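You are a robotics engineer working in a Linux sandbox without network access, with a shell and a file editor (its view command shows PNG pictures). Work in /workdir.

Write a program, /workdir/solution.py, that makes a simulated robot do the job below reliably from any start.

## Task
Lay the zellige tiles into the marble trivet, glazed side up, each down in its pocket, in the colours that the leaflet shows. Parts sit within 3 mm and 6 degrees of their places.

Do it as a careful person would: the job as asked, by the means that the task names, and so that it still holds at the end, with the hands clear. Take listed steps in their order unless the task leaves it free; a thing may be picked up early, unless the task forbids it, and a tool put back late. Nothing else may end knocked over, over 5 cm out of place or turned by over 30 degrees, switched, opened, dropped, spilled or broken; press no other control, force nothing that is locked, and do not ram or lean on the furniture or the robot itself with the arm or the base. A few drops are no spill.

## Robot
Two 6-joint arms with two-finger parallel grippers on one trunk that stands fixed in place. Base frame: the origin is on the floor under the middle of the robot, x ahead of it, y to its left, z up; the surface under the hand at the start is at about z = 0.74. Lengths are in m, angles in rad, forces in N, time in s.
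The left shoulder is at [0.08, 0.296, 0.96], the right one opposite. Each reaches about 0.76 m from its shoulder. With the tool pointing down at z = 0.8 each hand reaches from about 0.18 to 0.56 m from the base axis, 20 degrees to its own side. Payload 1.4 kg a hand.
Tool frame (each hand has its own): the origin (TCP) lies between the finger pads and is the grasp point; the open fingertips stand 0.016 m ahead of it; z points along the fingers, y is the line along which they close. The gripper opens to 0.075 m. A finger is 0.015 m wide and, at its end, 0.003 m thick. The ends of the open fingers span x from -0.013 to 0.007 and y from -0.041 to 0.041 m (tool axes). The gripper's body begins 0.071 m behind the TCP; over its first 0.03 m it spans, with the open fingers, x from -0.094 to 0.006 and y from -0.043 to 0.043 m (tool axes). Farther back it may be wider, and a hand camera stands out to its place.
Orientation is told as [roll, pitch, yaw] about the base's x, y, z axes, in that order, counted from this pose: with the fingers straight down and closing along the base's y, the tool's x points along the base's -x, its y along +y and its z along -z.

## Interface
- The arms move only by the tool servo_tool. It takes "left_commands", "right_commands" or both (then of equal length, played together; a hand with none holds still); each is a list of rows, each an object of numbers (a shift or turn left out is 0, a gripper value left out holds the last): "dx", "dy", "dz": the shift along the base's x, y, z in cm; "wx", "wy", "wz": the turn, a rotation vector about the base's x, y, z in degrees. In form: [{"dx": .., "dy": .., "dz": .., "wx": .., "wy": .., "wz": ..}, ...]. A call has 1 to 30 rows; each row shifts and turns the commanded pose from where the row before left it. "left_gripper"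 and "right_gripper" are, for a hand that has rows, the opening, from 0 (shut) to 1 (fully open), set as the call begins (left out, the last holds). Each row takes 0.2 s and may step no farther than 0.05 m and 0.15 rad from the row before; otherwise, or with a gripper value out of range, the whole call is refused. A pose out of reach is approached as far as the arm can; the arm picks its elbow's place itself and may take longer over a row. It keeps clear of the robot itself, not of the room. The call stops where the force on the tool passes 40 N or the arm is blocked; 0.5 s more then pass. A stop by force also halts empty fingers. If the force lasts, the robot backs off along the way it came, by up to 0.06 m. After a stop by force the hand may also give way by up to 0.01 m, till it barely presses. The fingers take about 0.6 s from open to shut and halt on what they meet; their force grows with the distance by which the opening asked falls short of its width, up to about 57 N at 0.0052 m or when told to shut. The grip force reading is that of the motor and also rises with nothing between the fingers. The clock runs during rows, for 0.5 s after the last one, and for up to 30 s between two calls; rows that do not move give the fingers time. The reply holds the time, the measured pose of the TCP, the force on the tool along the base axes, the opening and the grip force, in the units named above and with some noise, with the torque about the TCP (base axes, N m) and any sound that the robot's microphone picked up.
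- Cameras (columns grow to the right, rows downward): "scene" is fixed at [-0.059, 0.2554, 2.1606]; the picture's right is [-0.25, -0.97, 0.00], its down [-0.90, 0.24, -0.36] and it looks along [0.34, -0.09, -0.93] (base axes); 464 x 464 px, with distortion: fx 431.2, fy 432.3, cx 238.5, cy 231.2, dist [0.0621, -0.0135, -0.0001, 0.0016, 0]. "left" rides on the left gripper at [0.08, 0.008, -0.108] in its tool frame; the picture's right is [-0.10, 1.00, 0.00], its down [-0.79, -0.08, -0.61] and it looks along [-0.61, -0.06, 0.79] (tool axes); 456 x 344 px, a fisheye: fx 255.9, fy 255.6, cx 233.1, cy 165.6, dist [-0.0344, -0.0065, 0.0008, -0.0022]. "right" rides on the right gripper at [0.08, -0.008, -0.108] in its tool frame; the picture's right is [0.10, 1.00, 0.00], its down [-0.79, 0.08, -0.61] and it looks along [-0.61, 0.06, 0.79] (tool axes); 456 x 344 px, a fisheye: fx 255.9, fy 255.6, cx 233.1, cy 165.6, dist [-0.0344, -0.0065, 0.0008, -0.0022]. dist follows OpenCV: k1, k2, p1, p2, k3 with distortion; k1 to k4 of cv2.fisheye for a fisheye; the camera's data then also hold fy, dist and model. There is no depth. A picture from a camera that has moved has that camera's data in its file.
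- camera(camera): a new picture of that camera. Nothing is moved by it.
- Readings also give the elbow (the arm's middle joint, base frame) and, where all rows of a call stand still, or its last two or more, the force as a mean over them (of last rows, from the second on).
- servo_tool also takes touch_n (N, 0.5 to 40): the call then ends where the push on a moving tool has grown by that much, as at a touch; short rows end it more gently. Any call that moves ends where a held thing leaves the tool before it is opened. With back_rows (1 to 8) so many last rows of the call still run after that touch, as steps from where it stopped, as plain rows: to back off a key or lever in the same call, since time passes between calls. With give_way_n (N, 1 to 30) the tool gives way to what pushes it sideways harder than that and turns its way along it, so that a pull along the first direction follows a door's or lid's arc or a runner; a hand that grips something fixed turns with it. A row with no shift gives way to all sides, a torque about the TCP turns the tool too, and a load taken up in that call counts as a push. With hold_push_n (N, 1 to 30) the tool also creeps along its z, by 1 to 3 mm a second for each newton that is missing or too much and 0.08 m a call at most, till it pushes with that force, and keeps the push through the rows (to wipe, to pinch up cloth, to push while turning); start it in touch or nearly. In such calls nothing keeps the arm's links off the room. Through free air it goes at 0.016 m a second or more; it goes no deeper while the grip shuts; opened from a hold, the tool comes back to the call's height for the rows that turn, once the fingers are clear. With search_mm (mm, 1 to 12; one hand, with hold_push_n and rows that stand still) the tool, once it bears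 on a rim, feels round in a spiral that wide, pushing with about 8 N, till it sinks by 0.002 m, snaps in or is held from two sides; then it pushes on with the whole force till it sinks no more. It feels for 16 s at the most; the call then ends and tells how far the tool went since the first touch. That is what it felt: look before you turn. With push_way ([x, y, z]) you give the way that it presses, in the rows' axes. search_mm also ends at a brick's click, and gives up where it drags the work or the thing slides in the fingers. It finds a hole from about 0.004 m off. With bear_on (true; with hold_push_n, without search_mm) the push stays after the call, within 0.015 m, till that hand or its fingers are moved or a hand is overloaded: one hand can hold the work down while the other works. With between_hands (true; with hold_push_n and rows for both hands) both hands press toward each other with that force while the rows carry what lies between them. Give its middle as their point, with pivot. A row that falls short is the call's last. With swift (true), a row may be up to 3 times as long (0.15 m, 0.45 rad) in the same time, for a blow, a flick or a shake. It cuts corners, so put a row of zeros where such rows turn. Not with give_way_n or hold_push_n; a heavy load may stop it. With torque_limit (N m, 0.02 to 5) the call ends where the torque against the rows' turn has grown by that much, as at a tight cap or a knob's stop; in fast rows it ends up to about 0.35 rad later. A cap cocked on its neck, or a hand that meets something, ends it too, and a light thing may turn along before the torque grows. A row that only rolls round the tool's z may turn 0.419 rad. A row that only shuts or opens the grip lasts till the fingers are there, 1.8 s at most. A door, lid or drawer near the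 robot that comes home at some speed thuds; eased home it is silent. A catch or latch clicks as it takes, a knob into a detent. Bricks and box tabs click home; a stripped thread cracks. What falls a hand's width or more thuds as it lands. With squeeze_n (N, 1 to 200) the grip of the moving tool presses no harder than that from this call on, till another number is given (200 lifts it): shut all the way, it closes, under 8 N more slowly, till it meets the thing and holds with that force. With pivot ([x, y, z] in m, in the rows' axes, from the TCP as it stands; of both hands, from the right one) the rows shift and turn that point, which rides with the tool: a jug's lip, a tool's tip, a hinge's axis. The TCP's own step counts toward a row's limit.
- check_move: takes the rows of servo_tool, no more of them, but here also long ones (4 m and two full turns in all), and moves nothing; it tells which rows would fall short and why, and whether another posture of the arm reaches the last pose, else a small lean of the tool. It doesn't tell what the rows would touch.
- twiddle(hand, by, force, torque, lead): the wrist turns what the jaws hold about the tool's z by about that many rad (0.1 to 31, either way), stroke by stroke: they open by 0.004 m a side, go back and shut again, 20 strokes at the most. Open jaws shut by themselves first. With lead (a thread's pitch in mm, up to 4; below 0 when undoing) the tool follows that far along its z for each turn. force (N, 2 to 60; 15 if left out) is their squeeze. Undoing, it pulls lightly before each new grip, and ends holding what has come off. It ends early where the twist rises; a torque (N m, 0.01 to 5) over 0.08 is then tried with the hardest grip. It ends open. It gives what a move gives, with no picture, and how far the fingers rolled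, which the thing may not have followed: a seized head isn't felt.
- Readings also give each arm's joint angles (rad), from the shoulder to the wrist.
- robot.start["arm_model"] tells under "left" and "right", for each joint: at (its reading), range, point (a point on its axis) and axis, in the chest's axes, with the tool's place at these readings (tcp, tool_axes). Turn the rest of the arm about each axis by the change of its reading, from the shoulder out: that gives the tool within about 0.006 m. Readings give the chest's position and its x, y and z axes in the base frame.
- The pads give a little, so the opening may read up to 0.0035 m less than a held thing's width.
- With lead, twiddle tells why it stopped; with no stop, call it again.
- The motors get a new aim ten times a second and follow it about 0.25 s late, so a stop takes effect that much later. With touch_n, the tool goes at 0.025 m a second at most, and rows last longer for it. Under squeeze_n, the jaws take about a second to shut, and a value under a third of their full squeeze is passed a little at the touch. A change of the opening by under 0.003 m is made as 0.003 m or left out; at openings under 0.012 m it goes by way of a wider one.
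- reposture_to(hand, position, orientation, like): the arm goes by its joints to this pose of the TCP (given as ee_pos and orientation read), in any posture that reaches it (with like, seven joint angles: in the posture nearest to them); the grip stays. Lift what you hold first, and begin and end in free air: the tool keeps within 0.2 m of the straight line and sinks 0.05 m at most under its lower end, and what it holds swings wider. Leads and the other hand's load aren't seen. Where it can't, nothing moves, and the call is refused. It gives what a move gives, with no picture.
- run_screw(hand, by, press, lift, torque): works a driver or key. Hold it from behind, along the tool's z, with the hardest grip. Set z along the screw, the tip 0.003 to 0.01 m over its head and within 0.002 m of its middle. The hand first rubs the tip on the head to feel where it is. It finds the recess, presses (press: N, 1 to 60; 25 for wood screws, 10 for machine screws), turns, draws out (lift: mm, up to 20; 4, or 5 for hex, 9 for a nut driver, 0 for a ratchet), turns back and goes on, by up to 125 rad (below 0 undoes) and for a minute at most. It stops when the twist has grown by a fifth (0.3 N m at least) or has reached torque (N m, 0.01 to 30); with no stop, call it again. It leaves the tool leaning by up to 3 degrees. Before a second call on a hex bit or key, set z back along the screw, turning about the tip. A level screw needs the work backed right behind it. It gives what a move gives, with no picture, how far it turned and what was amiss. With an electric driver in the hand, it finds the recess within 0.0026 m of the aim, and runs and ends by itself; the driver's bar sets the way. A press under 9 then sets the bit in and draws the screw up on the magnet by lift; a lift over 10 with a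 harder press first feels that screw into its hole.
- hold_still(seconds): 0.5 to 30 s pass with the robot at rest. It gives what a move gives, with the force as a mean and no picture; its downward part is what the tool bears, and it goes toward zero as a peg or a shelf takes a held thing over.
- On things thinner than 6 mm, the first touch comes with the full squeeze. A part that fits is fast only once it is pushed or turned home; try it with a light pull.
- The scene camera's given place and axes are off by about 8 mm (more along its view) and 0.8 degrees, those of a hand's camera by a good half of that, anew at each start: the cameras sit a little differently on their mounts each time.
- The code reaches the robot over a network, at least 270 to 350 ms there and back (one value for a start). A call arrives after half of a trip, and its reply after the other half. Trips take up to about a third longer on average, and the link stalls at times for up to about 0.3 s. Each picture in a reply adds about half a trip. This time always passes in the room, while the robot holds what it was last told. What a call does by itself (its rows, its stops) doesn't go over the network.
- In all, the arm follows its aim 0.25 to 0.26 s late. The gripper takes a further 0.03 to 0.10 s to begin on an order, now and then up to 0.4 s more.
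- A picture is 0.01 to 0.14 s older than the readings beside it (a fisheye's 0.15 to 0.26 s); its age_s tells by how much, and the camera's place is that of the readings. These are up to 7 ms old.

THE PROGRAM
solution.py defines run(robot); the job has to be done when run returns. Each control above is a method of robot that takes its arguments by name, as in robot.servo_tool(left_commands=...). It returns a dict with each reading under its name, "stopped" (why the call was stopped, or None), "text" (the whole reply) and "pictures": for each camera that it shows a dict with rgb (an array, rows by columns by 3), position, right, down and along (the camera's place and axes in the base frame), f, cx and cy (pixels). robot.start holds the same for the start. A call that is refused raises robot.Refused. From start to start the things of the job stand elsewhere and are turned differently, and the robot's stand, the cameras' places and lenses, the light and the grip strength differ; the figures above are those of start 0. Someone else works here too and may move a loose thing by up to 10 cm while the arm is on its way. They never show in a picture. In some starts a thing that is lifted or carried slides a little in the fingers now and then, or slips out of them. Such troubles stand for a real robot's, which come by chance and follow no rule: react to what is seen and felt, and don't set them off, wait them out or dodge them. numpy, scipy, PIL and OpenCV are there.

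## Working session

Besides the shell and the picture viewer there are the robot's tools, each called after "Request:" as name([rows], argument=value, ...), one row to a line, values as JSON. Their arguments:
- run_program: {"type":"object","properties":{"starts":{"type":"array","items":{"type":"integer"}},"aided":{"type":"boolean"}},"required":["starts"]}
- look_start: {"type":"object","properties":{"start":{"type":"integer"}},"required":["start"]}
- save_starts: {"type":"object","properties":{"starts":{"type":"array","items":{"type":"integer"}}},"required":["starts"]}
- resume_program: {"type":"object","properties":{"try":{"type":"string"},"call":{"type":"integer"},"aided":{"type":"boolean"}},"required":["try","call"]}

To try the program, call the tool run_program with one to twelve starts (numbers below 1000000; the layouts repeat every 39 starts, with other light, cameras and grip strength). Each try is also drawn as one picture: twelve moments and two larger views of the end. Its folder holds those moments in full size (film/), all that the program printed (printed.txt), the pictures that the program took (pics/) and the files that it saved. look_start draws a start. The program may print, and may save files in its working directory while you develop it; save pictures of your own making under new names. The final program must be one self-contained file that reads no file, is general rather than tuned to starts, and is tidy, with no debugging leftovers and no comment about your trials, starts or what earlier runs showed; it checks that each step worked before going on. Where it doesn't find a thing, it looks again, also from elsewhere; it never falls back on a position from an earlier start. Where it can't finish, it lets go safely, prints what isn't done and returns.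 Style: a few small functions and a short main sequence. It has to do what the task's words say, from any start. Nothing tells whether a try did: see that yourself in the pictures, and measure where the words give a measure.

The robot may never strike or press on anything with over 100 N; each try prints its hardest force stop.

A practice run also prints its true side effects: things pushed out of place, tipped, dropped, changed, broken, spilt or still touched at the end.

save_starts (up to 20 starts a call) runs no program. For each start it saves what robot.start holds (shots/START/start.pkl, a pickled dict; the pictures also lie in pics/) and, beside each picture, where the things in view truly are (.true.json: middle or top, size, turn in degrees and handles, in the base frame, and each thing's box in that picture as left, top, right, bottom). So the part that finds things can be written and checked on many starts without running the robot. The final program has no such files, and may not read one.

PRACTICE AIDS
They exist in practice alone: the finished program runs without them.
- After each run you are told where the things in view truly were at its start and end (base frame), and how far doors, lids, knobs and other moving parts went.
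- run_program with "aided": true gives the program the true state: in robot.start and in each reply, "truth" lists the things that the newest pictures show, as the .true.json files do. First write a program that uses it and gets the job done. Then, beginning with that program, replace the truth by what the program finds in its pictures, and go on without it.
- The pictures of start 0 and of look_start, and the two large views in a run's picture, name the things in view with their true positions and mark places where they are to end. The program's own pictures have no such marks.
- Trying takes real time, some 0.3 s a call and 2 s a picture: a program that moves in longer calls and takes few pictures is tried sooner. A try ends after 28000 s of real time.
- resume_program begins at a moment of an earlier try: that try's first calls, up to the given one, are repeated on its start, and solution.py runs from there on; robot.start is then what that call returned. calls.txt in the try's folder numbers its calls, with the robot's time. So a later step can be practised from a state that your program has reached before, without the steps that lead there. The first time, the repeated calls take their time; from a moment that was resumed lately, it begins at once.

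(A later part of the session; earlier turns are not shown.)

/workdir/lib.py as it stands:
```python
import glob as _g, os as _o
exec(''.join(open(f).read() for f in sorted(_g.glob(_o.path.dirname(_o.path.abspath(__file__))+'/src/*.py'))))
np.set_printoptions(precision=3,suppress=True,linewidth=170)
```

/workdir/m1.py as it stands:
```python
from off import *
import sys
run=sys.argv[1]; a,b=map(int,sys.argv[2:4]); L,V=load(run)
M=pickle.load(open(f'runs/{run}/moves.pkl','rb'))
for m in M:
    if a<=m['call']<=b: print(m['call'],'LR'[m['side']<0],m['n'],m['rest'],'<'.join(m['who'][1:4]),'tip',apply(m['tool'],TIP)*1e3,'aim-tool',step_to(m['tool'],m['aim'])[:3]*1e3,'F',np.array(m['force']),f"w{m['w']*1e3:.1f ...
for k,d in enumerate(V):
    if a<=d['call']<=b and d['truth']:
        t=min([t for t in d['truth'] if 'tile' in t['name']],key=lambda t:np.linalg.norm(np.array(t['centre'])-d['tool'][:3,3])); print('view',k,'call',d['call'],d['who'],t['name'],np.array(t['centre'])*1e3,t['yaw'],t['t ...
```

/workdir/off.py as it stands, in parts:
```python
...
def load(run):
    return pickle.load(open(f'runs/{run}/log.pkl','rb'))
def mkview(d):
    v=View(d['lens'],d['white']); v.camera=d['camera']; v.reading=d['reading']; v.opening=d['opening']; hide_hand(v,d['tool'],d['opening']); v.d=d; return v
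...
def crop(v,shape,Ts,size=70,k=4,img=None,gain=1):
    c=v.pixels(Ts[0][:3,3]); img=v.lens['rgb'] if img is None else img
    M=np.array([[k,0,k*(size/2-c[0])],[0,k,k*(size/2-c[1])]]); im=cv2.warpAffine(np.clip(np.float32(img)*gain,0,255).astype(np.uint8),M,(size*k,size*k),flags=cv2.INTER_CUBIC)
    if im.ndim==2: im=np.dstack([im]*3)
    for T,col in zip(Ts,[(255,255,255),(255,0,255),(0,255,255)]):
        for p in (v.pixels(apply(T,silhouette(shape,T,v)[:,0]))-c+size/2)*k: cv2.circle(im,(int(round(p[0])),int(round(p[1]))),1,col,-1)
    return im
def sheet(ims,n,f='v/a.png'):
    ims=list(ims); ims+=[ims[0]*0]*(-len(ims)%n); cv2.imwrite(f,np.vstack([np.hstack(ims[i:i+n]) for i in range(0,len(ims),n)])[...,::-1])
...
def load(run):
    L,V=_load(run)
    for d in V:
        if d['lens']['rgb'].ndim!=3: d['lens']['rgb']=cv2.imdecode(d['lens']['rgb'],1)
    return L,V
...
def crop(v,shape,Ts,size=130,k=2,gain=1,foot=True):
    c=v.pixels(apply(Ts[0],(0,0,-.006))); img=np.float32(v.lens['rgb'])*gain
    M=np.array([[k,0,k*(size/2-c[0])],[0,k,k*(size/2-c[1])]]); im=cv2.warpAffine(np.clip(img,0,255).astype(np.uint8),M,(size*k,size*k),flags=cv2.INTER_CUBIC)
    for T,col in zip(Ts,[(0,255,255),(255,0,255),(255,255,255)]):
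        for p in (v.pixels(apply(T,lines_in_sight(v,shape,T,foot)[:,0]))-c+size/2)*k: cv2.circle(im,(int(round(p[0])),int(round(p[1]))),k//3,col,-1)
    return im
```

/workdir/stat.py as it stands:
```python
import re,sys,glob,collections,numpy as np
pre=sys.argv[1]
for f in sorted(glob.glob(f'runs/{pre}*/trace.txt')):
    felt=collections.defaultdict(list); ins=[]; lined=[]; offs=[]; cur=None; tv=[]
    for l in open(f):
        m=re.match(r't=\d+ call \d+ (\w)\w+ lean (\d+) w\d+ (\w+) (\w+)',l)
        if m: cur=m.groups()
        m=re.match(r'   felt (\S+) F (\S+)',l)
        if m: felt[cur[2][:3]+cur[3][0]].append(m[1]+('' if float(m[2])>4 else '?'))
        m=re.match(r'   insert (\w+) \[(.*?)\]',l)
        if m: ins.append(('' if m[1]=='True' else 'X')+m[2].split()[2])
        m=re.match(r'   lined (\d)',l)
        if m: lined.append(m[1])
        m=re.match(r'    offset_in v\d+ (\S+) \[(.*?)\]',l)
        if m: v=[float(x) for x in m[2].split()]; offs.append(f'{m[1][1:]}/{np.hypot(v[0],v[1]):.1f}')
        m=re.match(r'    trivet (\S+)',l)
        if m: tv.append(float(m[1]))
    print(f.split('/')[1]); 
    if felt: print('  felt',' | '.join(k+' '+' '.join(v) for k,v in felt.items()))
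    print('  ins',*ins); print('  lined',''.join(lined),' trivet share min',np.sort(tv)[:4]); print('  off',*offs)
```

```bash
cd /workdir; for s in 9 15; do echo == $s; grep -v '^    trivet\|^    see\|^    locate\|^       \|lined\|offset_in' runs/030_start$s/trace.txt | sed -n '2,/-> red large/p' | cut -c1-170; grep -A20 'flipped on' runs/030_start$s/trace.txt | grep 'bare'; done; grep -h slid runs/030_start21/trace.txt
```

```text
== 9
survey: loose 19 laid 0 trivet [485.5  16.7 760. ] y1 t0 call 62 v13
   pinch left w53.7 lean 10
   pinch right w53.7 lean 10
slid [485.5  16.7 760. ] y1 t0 -> [453.9  17.6 760. ] y2 t0 goal [443.4  17.4 760. ] y2 t0
   pinch left w54.1 lean 10
   pinch right w53.4 lean 10
slid [453.9  17.6 760. ] y2 t0 -> [451.5  19.3 760. ] y2 t0 goal [443.4  17.4 760. ] y2 t0
   pinch left w53.7 lean 10
   pinch right w53.7 lean 10
slid [451.5  19.3 760. ] y2 t0 -> [449.8  16.7 760. ] y2 t0 goal [443.4  17.4 760. ] y2 t0
   pinch left w53.7 lean 10
   pinch right w53.7 lean 10
slid [449.8  16.7 760. ] y2 t0 -> [448.   17.3 760. ] y2 t0 goal [443.4  17.4 760. ] y2 t0
  study v43 black diamond 0.85 [460.9 503.8 763.3] y92 t0  err[-4.1  3.8 -1.2] tilt 0/0
t=423 call 145 left lean 38 w29 black diamond [460.9 503.8 763.3] y92 t0
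   felt 2.2 F 6.7
   width 27.9 held [ 0.7 -0.   0.4]
   turned over black diamond [311.7 256.2 880.5] y-120 t72 [ 284.1 -382.9  940.4] y-0 t1
  study v46 blue petal 0.90 [ 435.4 -345.6  764.3] y9 t0  err[-2.6  0.4 -0.2] tilt 0/0
t=477 call 166 right lean 38 w30 blue petal [ 435.4 -345.6  764.3] y9 t0
   felt 1.8 F 7.5
   width 29.2 held [0.6 0.  0.2]
!! TROUBLE right hand out of reach, approached as far as the arm can: row 10 (row 10: the arm would meet the robot's body; short by 0.006 m and 0.052 rad) call 180
    -> table [ 440.1 -346.7  766.1] y0 t0
survey: loose 19 laid 0 trivet [447.4  17.1 760. ] y2 t0 call 218 v50
  study v62 red large star 0.84 [458.6 401.2 765.2] y-4 t0  err[-6.4  1.2  0.7] tilt 0/0
t=618 call 221 left lean 38 w50 red large star [458.6 401.2 765.2] y-4 t0
   felt 0.5 F 6.3
   width 47.9 held [ 0.9  0.  -0.4]
   turned over red large star [310.6 257.8 879.1] y-121 t72 [ 279.5 -378.   939.2] y-0 t1
!! TROUBLE flipped on purpose call 238
survey: loose 19 laid 0 trivet [447.2  17.7 760. ] y2 t0 call 268 v65
  study v77 red large star 0.67 [341.3 316.2 761.6] y33 t13  err[-7.7  1.2 -0.6] tilt 13/13
t=746 call 271 left lean 10 w50 red large star [341.3 316.2 761.6] y-13 t13
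   width 48.6 held [-1.3  0.  -0.7]
    -> red large star at 0 degrees [447.2  17.7 769.5] y-43 t0
== 15
survey: loose 19 laid 0 trivet [516.3 -83.4 760. ] y170 t0 call 63 v13
   pinch left w54.1 lean 10
   pinch right w53.7 lean 10
slid [516.3 -83.4 760. ] y170 t0 -> [479.7 -83.6 760. ] y169 t0 goal [471.9 -82.1 760. ] y170 t0
   pinch left w53.7 lean 10
   pinch right w54.1 lean 10
slid [479.7 -83.6 760. ] y169 t0 -> [480.3 -85.  760. ] y169 t0 goal [471.9 -82.1 760. ] y170 t0
   pinch left w54.1 lean 10
   pinch right w54.1 lean 10
slid [480.3 -85.  760. ] y169 t0 -> [477.9 -83.  760. ] y169 t0 goal [471.9 -82.1 760. ] y170 t0
   pinch left w54.1 lean 10
   pinch right w53.7 lean 10
slid [477.9 -83.  760. ] y169 t0 -> [478.9 -83.5 760. ] y169 t0 goal [471.9 -82.1 760. ] y170 t0
   pinch left w54.1 lean 10
   pinch right w54.1 lean 10
slid [478.9 -83.5 760. ] y169 t0 -> [477.6 -83.4 760. ] y169 t0 goal [471.9 -82.1 760. ] y170 t0
  study v51 green petal 0.77 [481.  121.6 756. ] y-2 t0  err[-4.   5.6 -0.5] tilt 0/0
t=472 call 181 left lean 38 w30 green petal [481.  121.6 756. ] y-2 t0
   felt 0.9 F 7.8
   width 29.2 held [0.3 0.  0.6]
!! TROUBLE left hand out of reach, approached as far as the arm can: row 6 (row 6: the arm would meet the robot's body; short by 0.007 m and 0.087 rad) call 197
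    -> table [310.   76.6 757. ] y-68 t0
survey: loose 19 laid 0 trivet [477.4 -82.3 760. ] y169 t0 call 235 v56
   pinch left w53.7 lean 10
   pinch right w53.7 lean 10
slid [477.4 -82.3 760. ] y169 t0 -> [478.3 -83.8 760. ] y169 t0 goal [471.9 -82.1 760. ] y170 t0
   pinch left w54.1 lean 10
   pinch right w54.1 lean 10
slid [478.3 -83.8 760. ] y169 t0 -> [477.7 -83.4 760. ] y169 t0 goal [471.9 -82.1 760. ] y170 t0
   pinch left w54.1 lean 10
   pinch right w54.1 lean 10
slid [477.7 -83.4 760. ] y169 t0 -> [477.8 -83.4 760. ] y169 t0 goal [471.9 -82.1 760. ] y170 t0
   pinch left w54.1 lean 10
   pinch right w54.1 lean 10
slid [477.8 -83.4 760. ] y169 t0 -> [478.  -83.9 760. ] y169 t0 goal [471.9 -82.1 760. ] y170 t0
   pinch left w54.1 lean 10
   pinch right w54.1 lean 10
slid [478.  -83.9 760. ] y169 t0 -> [476.5 -83.7 760. ] y169 t0 goal [471.9 -82.1 760. ] y170 t0
  study v94 yellow diamond 0.31 [340.5 186.1 759.8] y133 t17 
!! TROUBLE the yellow diamond is not where it seemed to be call 354
survey: loose 19 laid 0 trivet [476.4 -82.2 760. ] y169 t0 call 384 v95
  study v107 red small star 0.74 [ 477.4 -576.8  765.2] y23 t0 
t=970 call 387 right lean 38 w37 red small star [ 477.4 -576.8  765.2] y-67 t0
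   felt 1.1 F 8.9
   width 36.0 held [-1.9  0.   0.4]
   turned over red small star [279.2 379.3 938.9] y0 t1 [ 310.8 -241.4  878.3] y-91 t72
!! TROUBLE flipped on purpose call 404
survey: loose 19 laid 0 trivet [476.4 -83.  760. ] y169 t0 call 435 v110
  study v122 red large star 0.74 [557.6 303.3 764.4] y-3 t0  err[-7.4  3.3 -0.1] tilt 0/0
t=1089 call 438 left lean 27 w50 red large star [557.6 303.3 764.4] y-48 t0
   felt 1.0 F 6.7
   width 47.6 held [-0.4 -0.  -0.4]
    -> red large star at 0 degrees [476.4 -83.  769.5] y-56 t0
slid [597.3 117.4 760. ] y175 t0 -> [588.7 110.6 760. ] y180 t0 goal [554.7 116.1 760. ] y-161 t0
slid [588.7 110.6 760. ] y180 t0 -> [565.2 104.6 760. ] y-170 t0 goal [554.7 116.1 760. ] y-161 t0
slid [565.2 104.6 760. ] y-170 t0 -> [555.1 110.9 760. ] y-167 t0 goal [554.7 116.1 760. ] y-161 t0
slid [555.1 110.9 760. ] y-167 t0 -> [551.5 114.1 760. ] y-165 t0 goal [554.7 116.1 760. ] y-161 t0
```

```bash
cd /workdir; for s in 9 15; do grep -v '^    trivet\|^    see\|^    locate\|^       ' runs/030_start$s/trace.txt | grep -B17 -A12 'does not go down' | cut -c1-190; echo; done; python3 stat.py 030 | grep -v '^  off' | cut -c1-300
```

```text
  study v192 black diamond 0.88 [ 357.  -376.   759.4] y-175 t22 
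t=1715 call 680 right lean 10 w29 black diamond [ 357.  -376.   759.4] y5 t22
   lined 2 el2.59 [ 2.4 -1.1  0.7 -0.2] [0.  0.9 0.5 0.3]
   width 28.2 held [-2.5  0.   0.5]
    -> black diamond at 225 degrees [379.3 -55.1 769.5] y47 t0
   lined 2 el1.68 [-0.8 -1.   2.5 -0.2] [ 0.1 -0.4  1.2 -0.1]
   insert False [-0.1 -0.6  4.4 -0.1 -0.4 -0.1] sunk False give -1.0 raised 2.1 bite 9.0 F [1.8 0.9 8.9] w28.2
   lined 2 el1.66 [-1.1 -1.2  2.2  0.5] [-0.1  0.   1.1  0.4]
   insert False [ 0.7  0.4  3.   0.  -0.1  0.4] sunk False give -1.0 raised 4.9 bite 12.0 F [ 0.3 -0.7  7.6] w28.2
   lined 3 el1.67 [-1.6 -1.4  4.4  0.5] [-0.6 -0.6 -0.7  0.4] [-0.6 -0.1 -0.8 -0. ]
   insert False [-1.1 -0.6  6.1 -0.1  1.1 -0. ] sunk False give -1.0 raised 5.6 bite 12.7 F [ 0.  -0.6  9.3] w28.2
   lined 3 el1.70 [-1.1  0.2  4.1  0.6] [0.1 0.9 0.4 0.2] [-0.7  0.  -0.6 -0. ]
   insert False [-1.4 -0.5  6.9 -0.5  1.3 -0. ] sunk False give -1.0 raised 5.7 bite 12.7 F [-2.5 -1.2  8.8] w27.9
   lined 2 el1.75 [-1.8 -0.6  4.8  0.4] [-0.2 -0.2 -0.9  0.5]
   insert False [-1.1 -0.7  7.3 -0.6  0.5  0.5] sunk False give -1.0 raised 5.4 bite 12.6 F [-3.9 -2.5  8.9] w27.9
   lined 2 el1.76 [-1.  -1.8  1.3  0.5] [ 0.1 -0.2  1.8  0.5]
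   insert False [-1.  -0.9  7.  -0.2  0.4  0.4] sunk False give -1.0 raised 5.4 bite 12.6 F [-2.4 -1.   9.9] w27.9
!! TROUBLE the black diamond at 225 degrees does not go down into its pocket call 741
    -> table [ 458.8 -239.3  764.6] y45 t0
survey: loose 6 laid 13 trivet [445.6  16.7 760. ] y2 t0 call 779 v216
  study v228 black diamond 0.94 [260.1 385.9 756.6] y55 t0  err[-7.9  1.9  0.1] tilt 0/0
  study v229 black diamond 0.91 [277.5 318.2 757.8] y2 t0  err[-8.5  0.2  1.3] tilt 0/0
  study v230 black diamond 0.82 [ 463.  -237.6  764.6] y46 t0 
  study v231 black diamond 0.86 [ 530.7 -340.1  764.8] y94 t0  err[-2.3 -0.1  0.3] tilt 0/0
t=1960 call 791 right lean 10 w29 black diamond [ 463.  -237.6  764.6] y46 t0
   felt -0.3 F 7.5
   lined 2 el1.66 [ 3.   1.5  5.  -0.6] [-1.3  0.3 -1.6  0.1]
   width 27.9 held [0.6 0.  1.8]
    -> black diamond at 135 degrees [373.4  84.4 769.5] y137 t0
   lined 2 el0.96 [-0.6 -1.5  4.4 -0.2] [ 0.1  0.2 -0.1  0.4]

t=2012 call 864 left lean 31 w29 yellow diamond [628.9 304.3 762.3] y-85 t0
   felt 2.3 F 8.6
   lined 1 el0.77 [-1.4 -0.9  1.8  1.2]
   width 27.9 held [ 0.8 -0.  -0.9]
    -> yellow diamond at 270 degrees [495.   14.2 769.5] y-101 t0
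   lined 2 el1.40 [-0.1 -2.9  5.   0. ] [-0.1  0.2 -0.3  0.3]
   insert False [ 1.  -0.5  2.3 -1.7 -0.7  0.3] sunk False give 0.5 raised 1.7 bite 9.1 F [-2.9  0.9  8.4] w27.9
   lined 5 el1.34 [ 0.8 -3.   3.1  0.1] [-0.8  1.7  0.5  0.4] [ 1.8  0.4 -0.6  0.5] [-0.1  1.2 -0.4  0.1] [ 1.3 -0.3  0.4 -0.3]
   insert False [ 0.2  0.7  4.3  0.1  0.4 -0.4] sunk False give 0.5 raised 3.5 bite 11.1 F [-3.6  3.   8.9] w27.9
   lined 3 el1.35 [-0.5 -1.2  2.2  0.1] [ 1.3  1.5 -0.1  0.3] [-0.3  0.5 -0.9  0.2]
   insert False [ 0.5  0.4  9.9  0.   0.6 -0.1] sunk False give 0.5 raised 1.8 bite 9.1 F [-0.4  0.4  7.6] w27.9
   lined 2 el1.37 [-1.2 -1.8  1.6  0.1] [-0.3  0.5 -0.2  0.4]
   insert False [-0.2  0.8  4.4 -1.   0.2  0.3] sunk False give 0.5 raised 3.5 bite 11.1 F [-3.8  2.3  9.6] w27.9
   lined 4 el1.37 [-2.1 -1.5  2.  -0. ] [ 1.6  0.3 -0.7  0.2] [ 0.5  0.9 -0.2  0.2] [ 0.2  0.2 -0.6  0.1]
   insert False [ 1.1  0.3  9.7 -0.4  0.2  0.2] sunk False give 0.5 raised 1.9 bite 9.1 F [-0.6  1.9 10.9] w27.9
   lined 2 el1.38 [-1.4 -1.3  2.3  0.3] [-0.3 -0.2 -0.5  0.1]
   insert False [-0.1  0.5  4.2 -1.6 -0.2 -0.1] sunk False give 0.5 raised 3.5 bite 11.0 F [-3.1  2.6 11.1] w27.9
!! TROUBLE the yellow diamond at 270 degrees does not go down into its pocket call 937
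    -> table [311.6  72.8 756.8] y-90 t0
survey: loose 7 laid 12 trivet [476.2 -83.1 760. ] y169 t0 call 975 v262
  study v274 yellow diamond 0.86 [313.6  69.6 757.6] y90 t0  err[-4.4  2.6  1.1] tilt 0/0
t=2240 call 977 right lean 20 w29 yellow diamond [313.6  69.6 757.6] y90 t0
   felt 0.5 F 7.3
   lined 1 el1.65 [-1.   0.6  3.2 -0.9]
   width 27.9 held [-0.2 -0.  -0.2]
    -> yellow diamond at 270 degrees [494.9  14.1 769.5] y79 t0
   lined 3 el0.94 [ 0.1 -1.3  1.4 -0.1] [ 0.6 -0.7 -0.4  0.2] [ 0.3 -0.6 -0.5  0.2]
   insert True [-0.3 -0.6  0.3  0.3 -0.   0.2] sunk True give 0.6 raised 0.0 bite 5.8 F [-2.  -1.3  7.9] w27.9
    offset_in v280 0.89 [ 0.1 -1.2 -0.   0.  -0.   0. ]  err[-2.6  5.2  1.6] tilt 0/0
  study v281 black diamond 0.86 [557.4 405.  763.7] y94 t0  err[-7.6  5.  -0.8] tilt 0/0

030_start15
  felt grep 0.9 -1.3 0.5 0.1 -0.2 1.5 0.8 1.5 | reds 1.1 -1.7 2.1 | redl 1.0 | blup -1.3 0.6 0.3 0.4 | yeld -0.7 1.2 1.7 2.3 0.5 | blad 0.1 0.5 0.4 0.2
  ins 0.6 -0.8 -0.2 -0.3 -0.8 -0.5 -0. -0.8 -0.7 0.4 -0.1 0.4 X2.3 X4.3 X9.9 X4.4 X9.7 X4.2 0.3 1.2 -1. 0.5 -0.3 1.7 1.4
  lined 2211222121311213121312332222242223332226236232522125324213312425262226  trivet share min [0.59 0.6  0.61 0.62]
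030_start21
  felt redl 0.6 | blup -0.7 -0.3 0.1 -0.3 1.3 | grep 0.0 0.7 -0.5 -1.0 1.8 | yeld -0.4 2.1? 0.0 | blad -0.0 -0.9 1.9 0.7 | reds 1.8 0.4 0.2 0.8 0.1 0.3 0.1 0.8
  ins 0.6 -0.1 -1.4 -1.2 0.1 0.3 -1.1 -0.8 -0.6 -1.4 -1.4 X6.2 X9. 0.3 1.8 0.8 -1.3 -0.2 -0.7 -0.8
  lined 312222211222232704222222232212114223132122524222221121111  trivet share min [0.25 0.66 0.67 0.67]
030_start38
  felt redl -0.6 -1.3 0.7 | blup -1.3 -0.8 -1.1 2.7 | grep 1.5 -1.4 -0.4 5.1 0.7 -0.4 | yeld 2.0 0.4 1.7 0.4 1.3 | blad 0.4 0.8 0.7 0.1 0.2 -0.9 3.4 | reds 0.9 3.7
  ins 0.1 -1.4 X1.7 -0.7 -0.2 -1.7 -0.7 0.6 0.2 -0.2 -0.2 -0.4 -0.1 0.6 -0.6 0.3 0.9 0.1 1.5
  lined 1224011232422522272213122311122232123432222121224  trivet share min [0.61 0.62 0.62 0.62]
030_start9
  felt blad 2.2 -0.3 -0.6 0.1 0.5 | blup 1.8 -0.0 -0.2 0.3 -0.6 | redl 0.5 | grep 1.8 1.0 1.0 0.6 | yeld 0.9 2.3 1.2 -1.7 | reds 0.3 0.6
  ins 1. 1.1 0.3 X8.6 -0.4 -0.5 -0.4 -0. 1.3 -0.3 0.1 0.8 2.7 -0.6 X4.4 X3. X6.1 X6.9 X7.3 X7. -0.6 -0.5 -0.3 0.2 2. X2.1 3.5
  lined 1121121122221212212222233321242222222322233222212142222242  trivet share min [0.61 0.66 0.67 0.67]
```

```bash
cd /workdir; python3 m1.py 030_start9 690 741 | grep '^view' | cut -c1-140; python3 m1.py 030_start15 880 937 | grep '^view'| cut -c1-140; cat > e.py <<'E'
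from off import *
ims=[]
for run,a,b in (('030_start9',690,741),('030_start15',880,937)):
    L,V=load(run); ks=[k for k,d in enumerate(V) if a<=d['call']<=b and d['who']=='insert'][:3]
    for k in ks:
        for j in (k-1,k):
            l=[l for l in L if l['kind']=='see' and l['view']==j][0]; ims.append(crop(mkview(V[j]),l['shape'],[l['T']],size=76,k=3))
sheet(ims,6)
E
python3 e.py
```

```text
view 195 call 693 line_up petal tile [397. -10. 761.] 25.0 0 tip [378.9 -56.1 775.1]
view 196 call 695 line_up petal tile [397. -10. 761.] 25.0 0 tip [379.2 -55.  773.2]
view 197 call 697 insert petal tile [397. -10. 761.] 25.0 0 tip [378.7 -55.3 764.8]
view 198 call 701 line_up petal tile [397. -10. 761.] 25.0 0 tip [379.4 -54.9 772.2]
view 199 call 703 line_up petal tile [397. -10. 761.] 25.0 0 tip [380.6 -53.9 771.3]
view 200 call 705 insert petal tile [397. -10. 761.] 25.0 0 tip [381.3 -53.6 761.2]
view 201 call 709 line_up petal tile [397. -10. 761.] 25.0 0 tip [381.8 -54.7 771.3]
view 202 call 711 line_up petal tile [397. -10. 761.] 25.0 0 tip [382.8 -54.2 766.1]
view 203 call 713 line_up petal tile [397. -10. 761.] 25.0 0 tip [383.5 -53.8 766.3]
view 204 call 715 insert petal tile [397. -10. 761.] 25.0 0 tip [382.6 -54.4 761.1]
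view 205 call 719 line_up petal tile [397. -10. 761.] 25.0 0 tip [383.3 -52.8 769.9]
view 206 call 721 line_up petal tile [397. -10. 761.] 25.0 0 tip [385.6 -53.4 766.6]
view 207 call 723 line_up petal tile [397. -10. 761.] 25.0 0 tip [385.2 -55.  765.6]
view 208 call 725 insert petal tile [397. -10. 761.] 25.0 0 tip [384.4 -55.9 761.2]
view 209 call 729 line_up petal tile [397. -10. 761.] 25.0 0 tip [383.3 -54.4 770.6]
view 210 call 731 line_up petal tile [397. -10. 761.] 25.0 0 tip [385.5 -54.  765. ]
view 211 call 733 insert petal tile [397. -10. 761.] 25.0 0 tip [384.1 -54.6 761.2]
view 212 call 737 line_up petal tile [397. -10. 761.] 25.0 0 tip [384.3 -55.  768.4]
view 213 call 739 line_up petal tile [397. -10. 761.] 25.0 0 tip [385.1 -53.9 768.4]
view 214 call 741 insert petal tile [397. -10. 761.] 25.0 0 tip [384.  -54.7 761.5]
view 237 call 881 line_up diamond tile [497.   9. 778.] -102.0 0 tip [497.1   8.7 778.3]
view 238 call 883 line_up diamond tile [497.  12. 773.] -101.0 0 tip [496.7  11.7 772.7]
view 239 call 885 insert diamond tile [498.  12. 764.] -101.0 0 tip [497.4  10.9 763.7]
view 240 call 889 line_up diamond tile [499.   7. 775.] -102.0 2 tip [498.8   6.1 774.3]
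view 241 call 891 line_up diamond tile [497.  11. 772.] -101.0 2 tip [497.6  11.  771.8]
view 242 call 893 line_up diamond tile [500.  10. 771.] -101.0 2 tip [500.3   9.7 770.7]
view 243 call 895 line_up diamond tile [498.  11. 771.] -101.0 2 tip [497.4   9.2 770.9]
view 244 call 897 line_up diamond tile [499.   9. 772.] -102.0 2 tip [498.8   7.5 771.9]
view 245 call 899 insert diamond tile [498.  10. 765.] -102.0 2 tip [497.2   8.1 763.5]
view 246 call 903 line_up diamond tile [499.   5. 772.] -102.0 2 tip [498.9   4.7 771.6]
view 247 call 905 line_up diamond tile [500.   8. 770.] -101.0 1 tip [500.    6.4 769.4]
view 248 call 907 line_up diamond tile [499.   6. 769.] -101.0 1 tip [498.7   5.8 768.7]
view 249 call 909 insert diamond tile [499.   6. 769.] -101.0 1 tip [498.2   3.9 767.9]
view 250 call 913 line_up diamond tile [497.   7. 774.] -102.0 0 tip [496.9   7.2 773.3]
view 251 call 915 line_up diamond tile [498.  10. 772.] -101.0 1 tip [498.1   9.3 771.5]
view 252 call 917 insert diamond tile [498.  10. 765.] -101.0 1 tip [497.5   9.4 763.7]
view 253 call 921 line_up diamond tile [497.   5. 772.] -102.0 1 tip [497.3   4.5 771.5]
view 254 call 923 line_up diamond tile [501.   6. 769.] -101.0 1 tip [500.4   5.6 769. ]
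view 255 call 925 line_up diamond tile [500.   7. 770.] -101.0 1 tip [499.5   6.  769.3]
view 256 call 927 line_up diamond tile [499.   6. 769.] -101.0 0 tip [499.6   5.8 769.1]
view 257 call 929 insert diamond tile [500.   6. 769.] -101.0 1 tip [498.4   3.7 767.3]
view 258 call 933 line_up diamond tile [496.   7. 774.] -101.0 1 tip [496.5   7.  773.6]
view 259 call 935 line_up diamond tile [497.   9. 771.] -101.0 0 tip [497.3   7.9 770.7]
view 260 call 937 insert diamond tile [497.   9. 765.] -101.0 1 tip [496.3   7.8 763.4]
```

View /workdir/v/a.png

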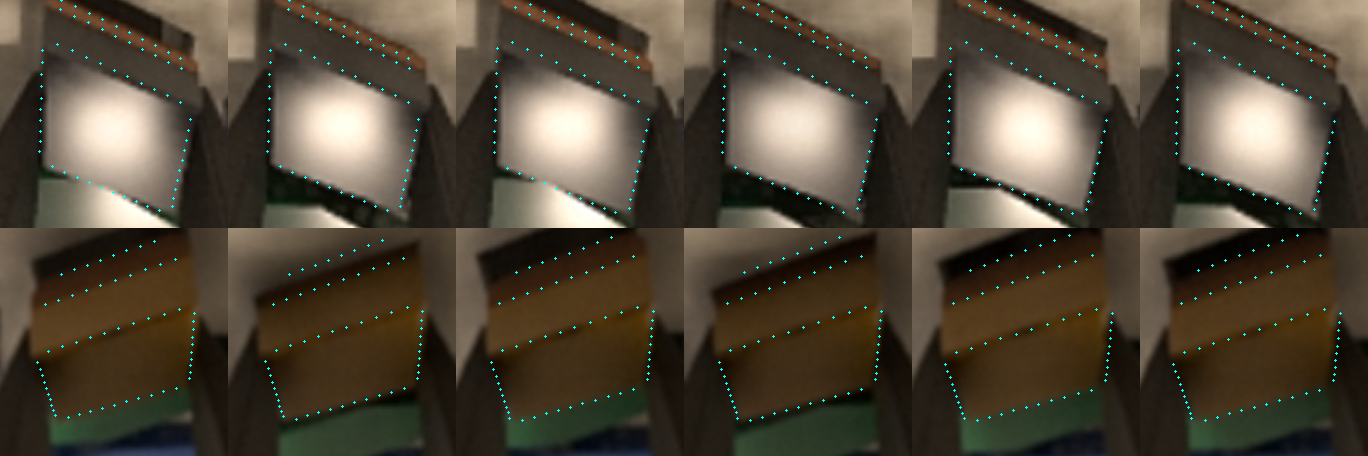

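```bash
cd /workdir && ls && wc -l src/*.py && cat src/a_geometry.py src/b_vision.py
```

```text
base.py
cal.pkl
cal.py
cal2.py
cal3.py
cal4.py
cal5.pkl
cal5.py
cal6.py
cal7.py
cal8.pkl
cal8.py
cal9.py
cam.py
cem.py
cl1.py
cl2.py
cl3.py
cl4.py
cl5.py
cl6.py
close.pkl
collect.py
collect2.py
dev.py
e.py
e10.py
e11.py
e12.py
e13.py
e14.py
e15.py
e2.py
e3.py
e4.py
e5.py
e6.py
e7.py
e8.py
e9.py
ed.py
exp1.py
exp2.py
exp3.py
fitfing.py
fitgeo.py
i1.py
i2.py
i3.py
i4.py
i5.py
i6.py
kin.py
laid.pkl
lens.py
lf.py
lib.py
m1.py
m2.py
mk.sh
mos.py
mv1.py
mv2.py
o1.py
o2.py
off.py
old
pics
plan1.py
plan2.py
plan3.py
plan4.py
plan5.py
plan6.py
plan7.py
pr1.py
pr2.py
reach2.py
runs
s1.py
s2.py
s3.py
s4.py
s5.py
seated.pkl
see.pkl
shots
sl1.py
solution.py
src
st0.py
st1.py
st2.py
st3.py
st4.py
st5.py
st6.py
stF.pkl
start0
stat.py
study.pkl
surv.pkl
sv1.py
sv2.py
sv3.py
sv4.py
t1.py
tr.sh
tt.py
v
  180 src/a_geometry.py
  178 src/b_vision.py
  248 src/c_find.py
  245 src/d_arm.py
   84 src/e_plan.py
  528 src/f_job.py
 1463 total
"""Lays the zellige tiles into the marble trivet, step by step as the leaflet shows."""
import collections
import contextlib
import functools
import itertools

import cv2
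import numpy as np
from scipy.optimize import least_squares, linear_sum_assignment
from scipy.spatial.transform import Rotation

MM = 1e-3
DEG = np.pi / 180


# ---------------------------------------------------------------- poses (4 x 4 matrices)

def pose(position=(0, 0, 0), turn=(0, 0, 0)):
    """A pose from a position and a rotation vector or matrix."""
    T = np.eye(4)
    T[:3, :3] = turn if np.shape(turn) == (3, 3) else cv2.Rodrigues(np.array(turn, float))[0]
    T[:3, 3] = position
    return T


def level(position, yaw):
    return pose(position, (0, 0, yaw))


def inv(T):
    return pose(-T[:3, :3].T @ T[:3, 3], T[:3, :3].T)


def apply(T, points):
    return np.asarray(points) @ T[:3, :3].T + T[:3, 3]


def shifted(T, x=0.0, y=0.0, z=0.0):
    return pose((x, y, z)) @ T


def stepped(T, step):
    """T shifted by step[:3] and turned about its origin by step[3:], both in the outer axes."""
    return pose(T[:3, 3] + step[:3], pose(turn=step[3:])[:3, :3] @ T[:3, :3])


def step_to(A, B):
    return np.r_[B[:3, 3] - A[:3, 3], Rotation.from_matrix(B[:3, :3] @ A[:3, :3].T).as_rotvec()]


def yaw_of(T):
    return np.arctan2(T[1, 0], T[0, 0])


def tilt_of(T):
    return np.arccos(np.clip(T[2, 2], -1, 1))


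def apart(A, B):
    return np.hypot(*(A[:2, 3] - B[:2, 3]))


def wrap(angle, period=2 * np.pi):
    return (angle + period / 2) % period - period / 2


DOWN = pose(turn=np.diag([-1.0, 1.0, -1.0]))


def tool_pose(position, yaw=0.0, lean=0.0, side=0.0):
    """Fingers down; they lean forward about the closing line and sideways across it."""
    return level(position, yaw) @ pose(turn=(0, -lean, 0)) @ pose(turn=(side, 0, 0)) @ DOWN


# ---------------------------------------------------------------- the arm's links

UPPER_ARM, FOREARM, FOREARM_BEND = 0.264, np.hypot(0.245, 0.06), np.arctan2(0.06, 0.245)
WRIST, TCP_AHEAD, TCP_ASIDE = 0.074, 0.1663, 0.044


def joints_for(side, T):
    """Joint angles (in one sense for both arms) for a tool pose, and the reach left over in m."""
    centre = T[:3, 3] - TCP_AHEAD * T[:3, 2] - TCP_ASIDE * T[:3, 0] - (0.06, 0.3 * side, 0.96)
    swing = np.arctan2(centre[1], centre[0])
    c, s = np.cos(swing), np.sin(swing)
    x, _, z = (np.array([[c, s, 0], [-s, c, 0], [0, 0, 1]]) @ T[:3, :3]).T
    pitch = np.arctan2(z[0], z[2]) % (2 * np.pi)
    out = np.hypot(centre[0], centre[1]) - 0.02 - WRIST * np.sin(pitch)
    up = centre[2] - WRIST * np.cos(pitch)
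    span = np.hypot(out, up)
    elbow = np.arccos(np.clip((span**2 - UPPER_ARM**2 - FOREARM**2) / (2 * UPPER_ARM * FOREARM), -1, 1))
    shoulder = np.arctan2(out, up) - np.arctan2(FOREARM * np.sin(elbow), UPPER_ARM + FOREARM * np.cos(elbow))
    elbow += FOREARM_BEND
    c, s = np.cos(pitch), np.sin(pitch)
    roll = np.arctan2(x[1] * (s * z[0] + c * z[2]) - z[1] * (s * x[0] + c * x[2]), c * x[0] - s * x[2])
    angles = np.array([swing, shoulder, elbow, pitch - shoulder - elbow, np.arcsin(np.clip(z[1], -1, 1)), roll])
    return angles, UPPER_ARM + FOREARM - span


def tool_for(side, q):
    T = level((0.06, 0.3 * side, 0.96), q[0]) @ pose((0.02, 0, 0), (0, q[1], 0))
    T = T @ pose((0, 0, UPPER_ARM), (0, q[2], 0)) @ pose((-0.06, 0, 0.245), (0, q[3], 0))
    return T @ pose((0, 0, WRIST), (-q[4], 0, 0)) @ pose(turn=(0, 0, q[5])) @ pose((TCP_ASIDE, 0, TCP_AHEAD))


# ---------------------------------------------------------------- the trivet and its tiles

TABLE_Z, TRIVET_Z = 0.74, 0.76
THICK, PROUD = 17 * MM, 9.5 * MM  # a tile's height, and how far it stands out when it is laid
# The lines round a tile, as inset and depth: its top, the end of the glaze, where the foot draws in, its bottom.
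PROFILE = np.array([(0.45, 0), (0, 9.4), (0, 12.5), (3.1, 17)]) * MM


def star(tip):
    angles = np.arange(16) * np.pi / 8
    return np.c_[np.cos(angles), np.sin(angles)] * np.tile([tip, 0.7654 * tip], 8)[:, None]


def grown(polygon, by):
    """An anticlockwise polygon with each side moved outward."""
    along = np.roll(polygon, -1, 0) - polygon
    out = along[:, ::-1] * (1, -1) / np.linalg.norm(along, axis=1)[:, None]
    before = np.roll(out, 1, 0)
    return polygon + by * (out + before) / (1 + (out * before).sum(1))[:, None]


def lifted(polygon, z=0.0):
    return np.c_[polygon, np.full(len(polygon), z)]


OUTLINE = {"large star": star(27 * MM), "small star": star(20 * MM),
           "petal": np.array([(34, 0), (16, 15), (-16, 15), (-34, 0), (-16, -15), (16, -15)]) * MM,
           "diamond": np.array([(27, 0), (0, 17), (-27, 0), (0, -17)]) * MM}
SYMMETRY = {"large star": np.pi / 4, "small star": np.pi / 4, "petal": np.pi, "diamond": np.pi}
# A tile that lies upside down counts as a shape of its own, whose face is the bare foot.
SHAPES, OVER = list(OUTLINE), pose((0, 0, -THICK), (np.pi, 0, 0))
for table in OUTLINE, SYMMETRY:
    table.update({"overturned " + shape: table[shape] for shape in SHAPES})
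RIM = np.array([(185, 50), (97, 138), (-97, 138), (-185, 50), (-185, -50), (-97, -138), (97, -138), (185, -50)]) * MM

# The leaflet's steps: shape, colour, and the pockets' distance from the middle and angles from the long axis.
LEAFLET = [("large star", "red", 0.0, [0]),
           ("petal", "blue", 64 * MM, [22.5, 112.5, 202.5, 292.5]),
           ("petal", "green", 64 * MM, [67.5, 157.5, 247.5, 337.5]),
           ("diamond", "yellow", 99 * MM, [0, 90, 180, 270]),
           ("diamond", "black", 99 * MM, [45, 135, 225, 315]),
           ("small star", "red", 154 * MM, [0, 180])]


class Tile:
    """Its pose is that of the middle of its face, with x along its length."""

    def __init__(self, shape, colour, T):
        self.shape, self.colour, self.pose = shape, colour, T
        self.kind, self.name, self.studied = (shape, colour), f"{colour} {shape}", False


class Pocket:
    """Its seat is the pose of its tile in the frame of the trivet's top."""

    def __init__(self, shape, colour, radius, angle):
        self.shape, self.colour, self.kind, self.filled = shape, colour, (shape, colour), False
        self.name = f"{colour} {shape} at {angle} degrees"
        self.seat = level((0, 0, PROUD), angle * DEG) @ pose((radius, 0, 0))
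        self.outline = apply(self.seat, lifted(grown(OUTLINE[shape], 0.42 * MM), -PROUD))


def alike(shape, T):
    """All poses in which a tile looks as it does at T."""
    return [T @ level((0, 0, 0), yaw) for yaw in np.arange(0, 6.2, SYMMETRY[shape])]


def outside(trivet, points):
    """How far points lie outside the rim of the trivet."""
    outward = (np.roll(RIM, -1, 0) - RIM)[:, ::-1] * (1, -1)
    return ((apply(inv(trivet), points)[..., :2] @ outward.T - (RIM * outward).sum(1)) / np.hypot(*outward.T)).max(-1)


def all_pockets():
    return [Pocket(shape, colour, radius, a) for shape, colour, radius, angles in LEAFLET for a in angles]


# ---------------------------------------------------------------- pictures and edge fitting

class View:
    """One picture, with the pose of its camera."""

    def __init__(self, picture, white=(255, 255, 255)):
        self.lens = picture
        rgb = cv2.GaussianBlur(np.asarray(picture["rgb"], np.float32), (0, 0), 0.6)
        self.rgb, self.grey = rgb / np.float32(white), rgb.mean(2)
        u, _, v = np.linalg.svd(np.array([picture["right"], picture["down"], picture["along"]], float).T)
        self.camera = pose(picture["position"], u @ v)
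        self.free = np.zeros(self.grey.shape, np.uint8)
        self.free[2:-2, 2:-2] = 1
        slopes = cv2.Scharr(logs_of(self.rgb), -1, 1, 0) / 32 + 1j * cv2.Scharr(logs_of(self.rgb), -1, 0, 1) / 32
        grain = -(slopes**2).sum(2) / ((abs(slopes) ** 2).sum(2) + 0.035**2)
        self.grain = np.float32(np.dstack([grain.real, grain.imag]))  # edges as doubled angles; strong ones of length 1

    def pixels(self, points):
        x, y, z = np.moveaxis((points - self.camera[:3, 3]) @ self.camera[:3, :3], -1, 0)
        k, r = self.lens["dist"], np.hypot(x, y) + 1e-12
        a = np.minimum(np.arctan2(r, z), 1.3)
        scale = a * (1 + a**2 * (k[0] + a**2 * (k[1] + a**2 * (k[2] + a**2 * k[3])))) / r
        return np.stack([self.lens["f"] * x * scale + self.lens["cx"], self.lens["fy"] * y * scale + self.lens["cy"]], -1)

    def shows(self, uv):
        return sample(self.free, uv, cv2.INTER_NEAREST) > 0

    def hide(self, corners):
        """Marks the pixels that a convex body covers."""
        cv2.fillConvexPoly(self.free, cv2.convexHull(np.round(16 * self.pixels(corners)).astype(np.int32)), 0, shift=4)

    def from_above(self, image, points):
        """The image laid out on a grid of points, and which of them it shows."""
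        uv = self.pixels(points)
        return sample(image, uv), self.shows(uv)


def sample(image, uv, how=cv2.INTER_LINEAR):
    values = cv2.remap(image, np.float32(uv).reshape(-1, uv.shape[-2], 2), None, how)
    return values.reshape(uv.shape[:-1] + image.shape[2:])


def logs_of(rgb):
    return np.log(rgb + 0.07)


def edge_points(start, end, outward, spacing):
    """Rows of point, direction and outward direction along a straight edge."""
    start, end = np.asarray(start, float), np.asarray(end, float)
    length = np.linalg.norm(end - start)
    return [(p, (end - start) / length, outward) for p in np.linspace(start, end, max(3, int(length / spacing) + 2))[1:-1]]


def polygon_edges(polygon, spacing):
    return np.array([row for a, b in zip(polygon, np.roll(polygon, -1, 0))
                     for row in edge_points(a, b, np.cross(b - a, (0, 0, 1)) / np.linalg.norm(b - a), spacing)])


def moved_edges(edges, T):
    return edges @ T[:3, :3].T + [T[:3, 3], (0, 0, 0), (0, 0, 0)]


def edges_in_picture(view, edges, T):
    """Pixels and outward normals of the edges of a thing at pose T."""
    uv, ahead, outside = (view.pixels(apply(T, edges[:, 0] + 1e-4 * d)) for d in (0, edges[:, 1], edges[:, 2]))
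    normal = (ahead - uv)[:, ::-1] * (1, -1)
    normal *= (np.sign((normal * (outside - uv)).sum(1)) / np.linalg.norm(normal, axis=1))[:, None]
    return uv, normal


def across(uv, normal, reach):
    """Pixels in half steps along each normal, a little beyond reach to either side."""
    return uv[..., None, :] + normal[:, None] * np.arange(-reach - 1, reach + 1.01, 0.5)[:, None]


def peak(rise, reach):
    """Where each row of rises, taken across an edge, has its peak; and how high that is."""
    best = rise[:, 1:-1].argmax(1) + 1
    a, b, c = (rise[np.arange(len(rise)), best + k] for k in (-1, 0, 1))
    offset = (best - 1) / 2 - reach + 0.25 * (a - c) / np.minimum(a - 2 * b + c, -1e-6)
    return offset.clip(-reach - 1, reach + 1), np.where((b >= a) & (b >= c), b, 0)


def match_edges(view, edges, T, reach):
    """Points at which the picture brightens outward within reach, with pixels and normals; and how many are in view."""
    uv, normal = edges_in_picture(view, edges, T)
    visible = view.shows(uv + 2 * normal) & view.shows(uv - 2 * normal)
    grey = sample(view.grey, across(uv, normal, reach))
    offset, rise = peak(grey[:, 2:] - grey[:, :-2], reach)
    found = visible & (rise > 3)
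    return view, edges[found, 0], (uv + normal * offset[:, None])[found], normal[found], visible.sum()


def fit_edges(match, T, reaches, prior=lambda T: []):
    """Refines a pose on the edges that match(T, reach) finds; prior(T) gives further residuals.

    Returns the pose and the share of the edges in view that fit."""
    for reach in reaches:
        matches = match(T, reach)
        count = sum(len(points) for _, points, *_ in matches)
        if count < 10:
            return T, 0.0

        def misses(T):
            return np.concatenate([((view.pixels(apply(T, points)) - goal) * normal).sum(1)
                                   for view, points, goal, normal, _ in matches] + [prior(T)])

        miss = misses(T)
        slopes = np.array([misses(stepped(T, d)) - miss for d in 1e-5 * np.eye(6)]).T / 1e-5
        step = np.zeros(6)
        for _ in range(4):
            weight = 1 / (1 + ((miss + slopes @ step) / (0.25 * reach)) ** 2)
            weight[count:] = 1
            step = -np.linalg.solve(slopes.T * weight @ slopes + np.eye(6), slopes.T * weight @ miss)
        T = stepped(T, step)
    return T, np.sum(1 / (1 + (misses(T)[:count] / (0.55 * reach)) ** 4)) / sum(shown for *_, shown in matches)


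def near_to(T, shift, turn):
    """A prior that keeps a pose near T: so much shift or turn (base axes) counts as one pixel."""
    scale = np.r_[np.broadcast_to(shift, 3), np.broadcast_to(turn, 3)]
    return lambda P: step_to(T, P) / scale


def upright(T, height):
    """A prior that keeps the tilt of T, and its height more or less."""
    return near_to(T, (5 * MM, 5 * MM, height), (0.05 * DEG, 0.05 * DEG, 10 * DEG))


# ---------------------------------------------------------------- the hand in its own camera

def nominal_mount(side):
    along = np.array([-0.6096, -0.0592 * side, 0.7905])
    right = np.cross(along, (0, 0, 1))
    right /= np.linalg.norm(right)
    return pose((0.08, 0.008 * side, -0.108), np.array([right, np.cross(along, right), along]).T)


FINGER_BACK = np.array([(7.35, 2.6, 11.7), (8.2, 6.55, -14.2), (8.7, 18.5, -44.3)]) * MM
FINGER_PAD = np.array([(-21.2, 0.26, -4.3), (-52.0, 2.2, -39.3)]) * MM
FINGER_END = np.array([(6.7, 0.2, 14.7), (6.7, 2.2, 14.7)]) * MM


def finger_edges(opening):
    rows = (edge_points(*FINGER_BACK[:2], (0, 1, 0), 3 * MM) + edge_points(*FINGER_BACK[1:], (0, 1, 0), 2 * MM)
            + edge_points(*FINGER_PAD, (0, -1, 0), 2.5 * MM) + edge_points(*FINGER_END, (0, 0, 1), 0.5 * MM))
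    edges = np.array(rows)
    edges[:, 0, 1] += opening / 2
    return np.r_[edges, edges * (1, -1, 1)]


def find_mount(view, side, opening):
    """The camera's true pose on the hand, from the outline of the fingers; and how well that fits."""
    edges, tool = finger_edges(opening), view.camera @ inv(nominal_mount(side))
    _, normal = edges_in_picture(view, edges, tool)
    steps = np.arange(-14, 14.1) * MM
    shifts = np.array(list(itertools.product(steps[2:-2], steps[2:-2], steps[::2]))) @ view.camera[:3, :3].T
    uv = view.pixels(apply(tool, edges[:, 0]) + shifts[:, None])
    contrast = np.log((sample(view.grey, uv + 2 * normal) + 10) / (sample(view.grey, uv - 2 * normal) + 10))
    guess = shifted(tool, *shifts[contrast.clip(-0.5, 0.7).mean(1).argmax()])
    tool, share = fit_edges(lambda T, reach: [match_edges(view, edges, T, reach)], guess, (3, 2, 1.5, 1.5),
                            near_to(tool, 1, DEG))
    return inv(tool) @ view.camera, share


def hide_hand(view, tool, opening):
    finger = np.array([(8, -0.7, 16), (8, 3.4, 16), (-7, -0.7, 16), (-7, 3.4, 16), (8.5, 7.3, -14), (-30, 0, -14)]) * MM
    root = np.array([(8.5, 7.3, -14), (-30, 0, -14), (8.5, 0, -14), (9, 22, -44), (-58, 1.5, -44), (9, 1, -44)]) * MM
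    base = np.array([(9, 22, -44), (-58, 1.5, -44), (9, 1, -44), (9, 30, -62), (9, 0, -62), (-80, 2, -62)]) * MM
    parts = [(part + (0, opening / 2, 0)) * (1, s, 1) for part in (finger, root, base) for s in (1, -1)]
    parts.append(np.array([(x, y, z) for x in (9, -90) for y in np.linspace(-48, 48, 7) for z in (-62, -90)]) * MM)
    parts.append(np.array([(x, y, z) for x in (9, -5) for y in np.linspace(-55, 55, 7) for z in (-55, -62)]) * MM)
    for part in parts:
        view.hide(apply(tool, part))
    rows, columns = np.indices(view.free.shape)
    view.free[(np.hypot(columns - view.lens["cx"], rows - view.lens["cy"]) > 0.97 * view.lens["f"]) | (rows > 290)] = 0
```

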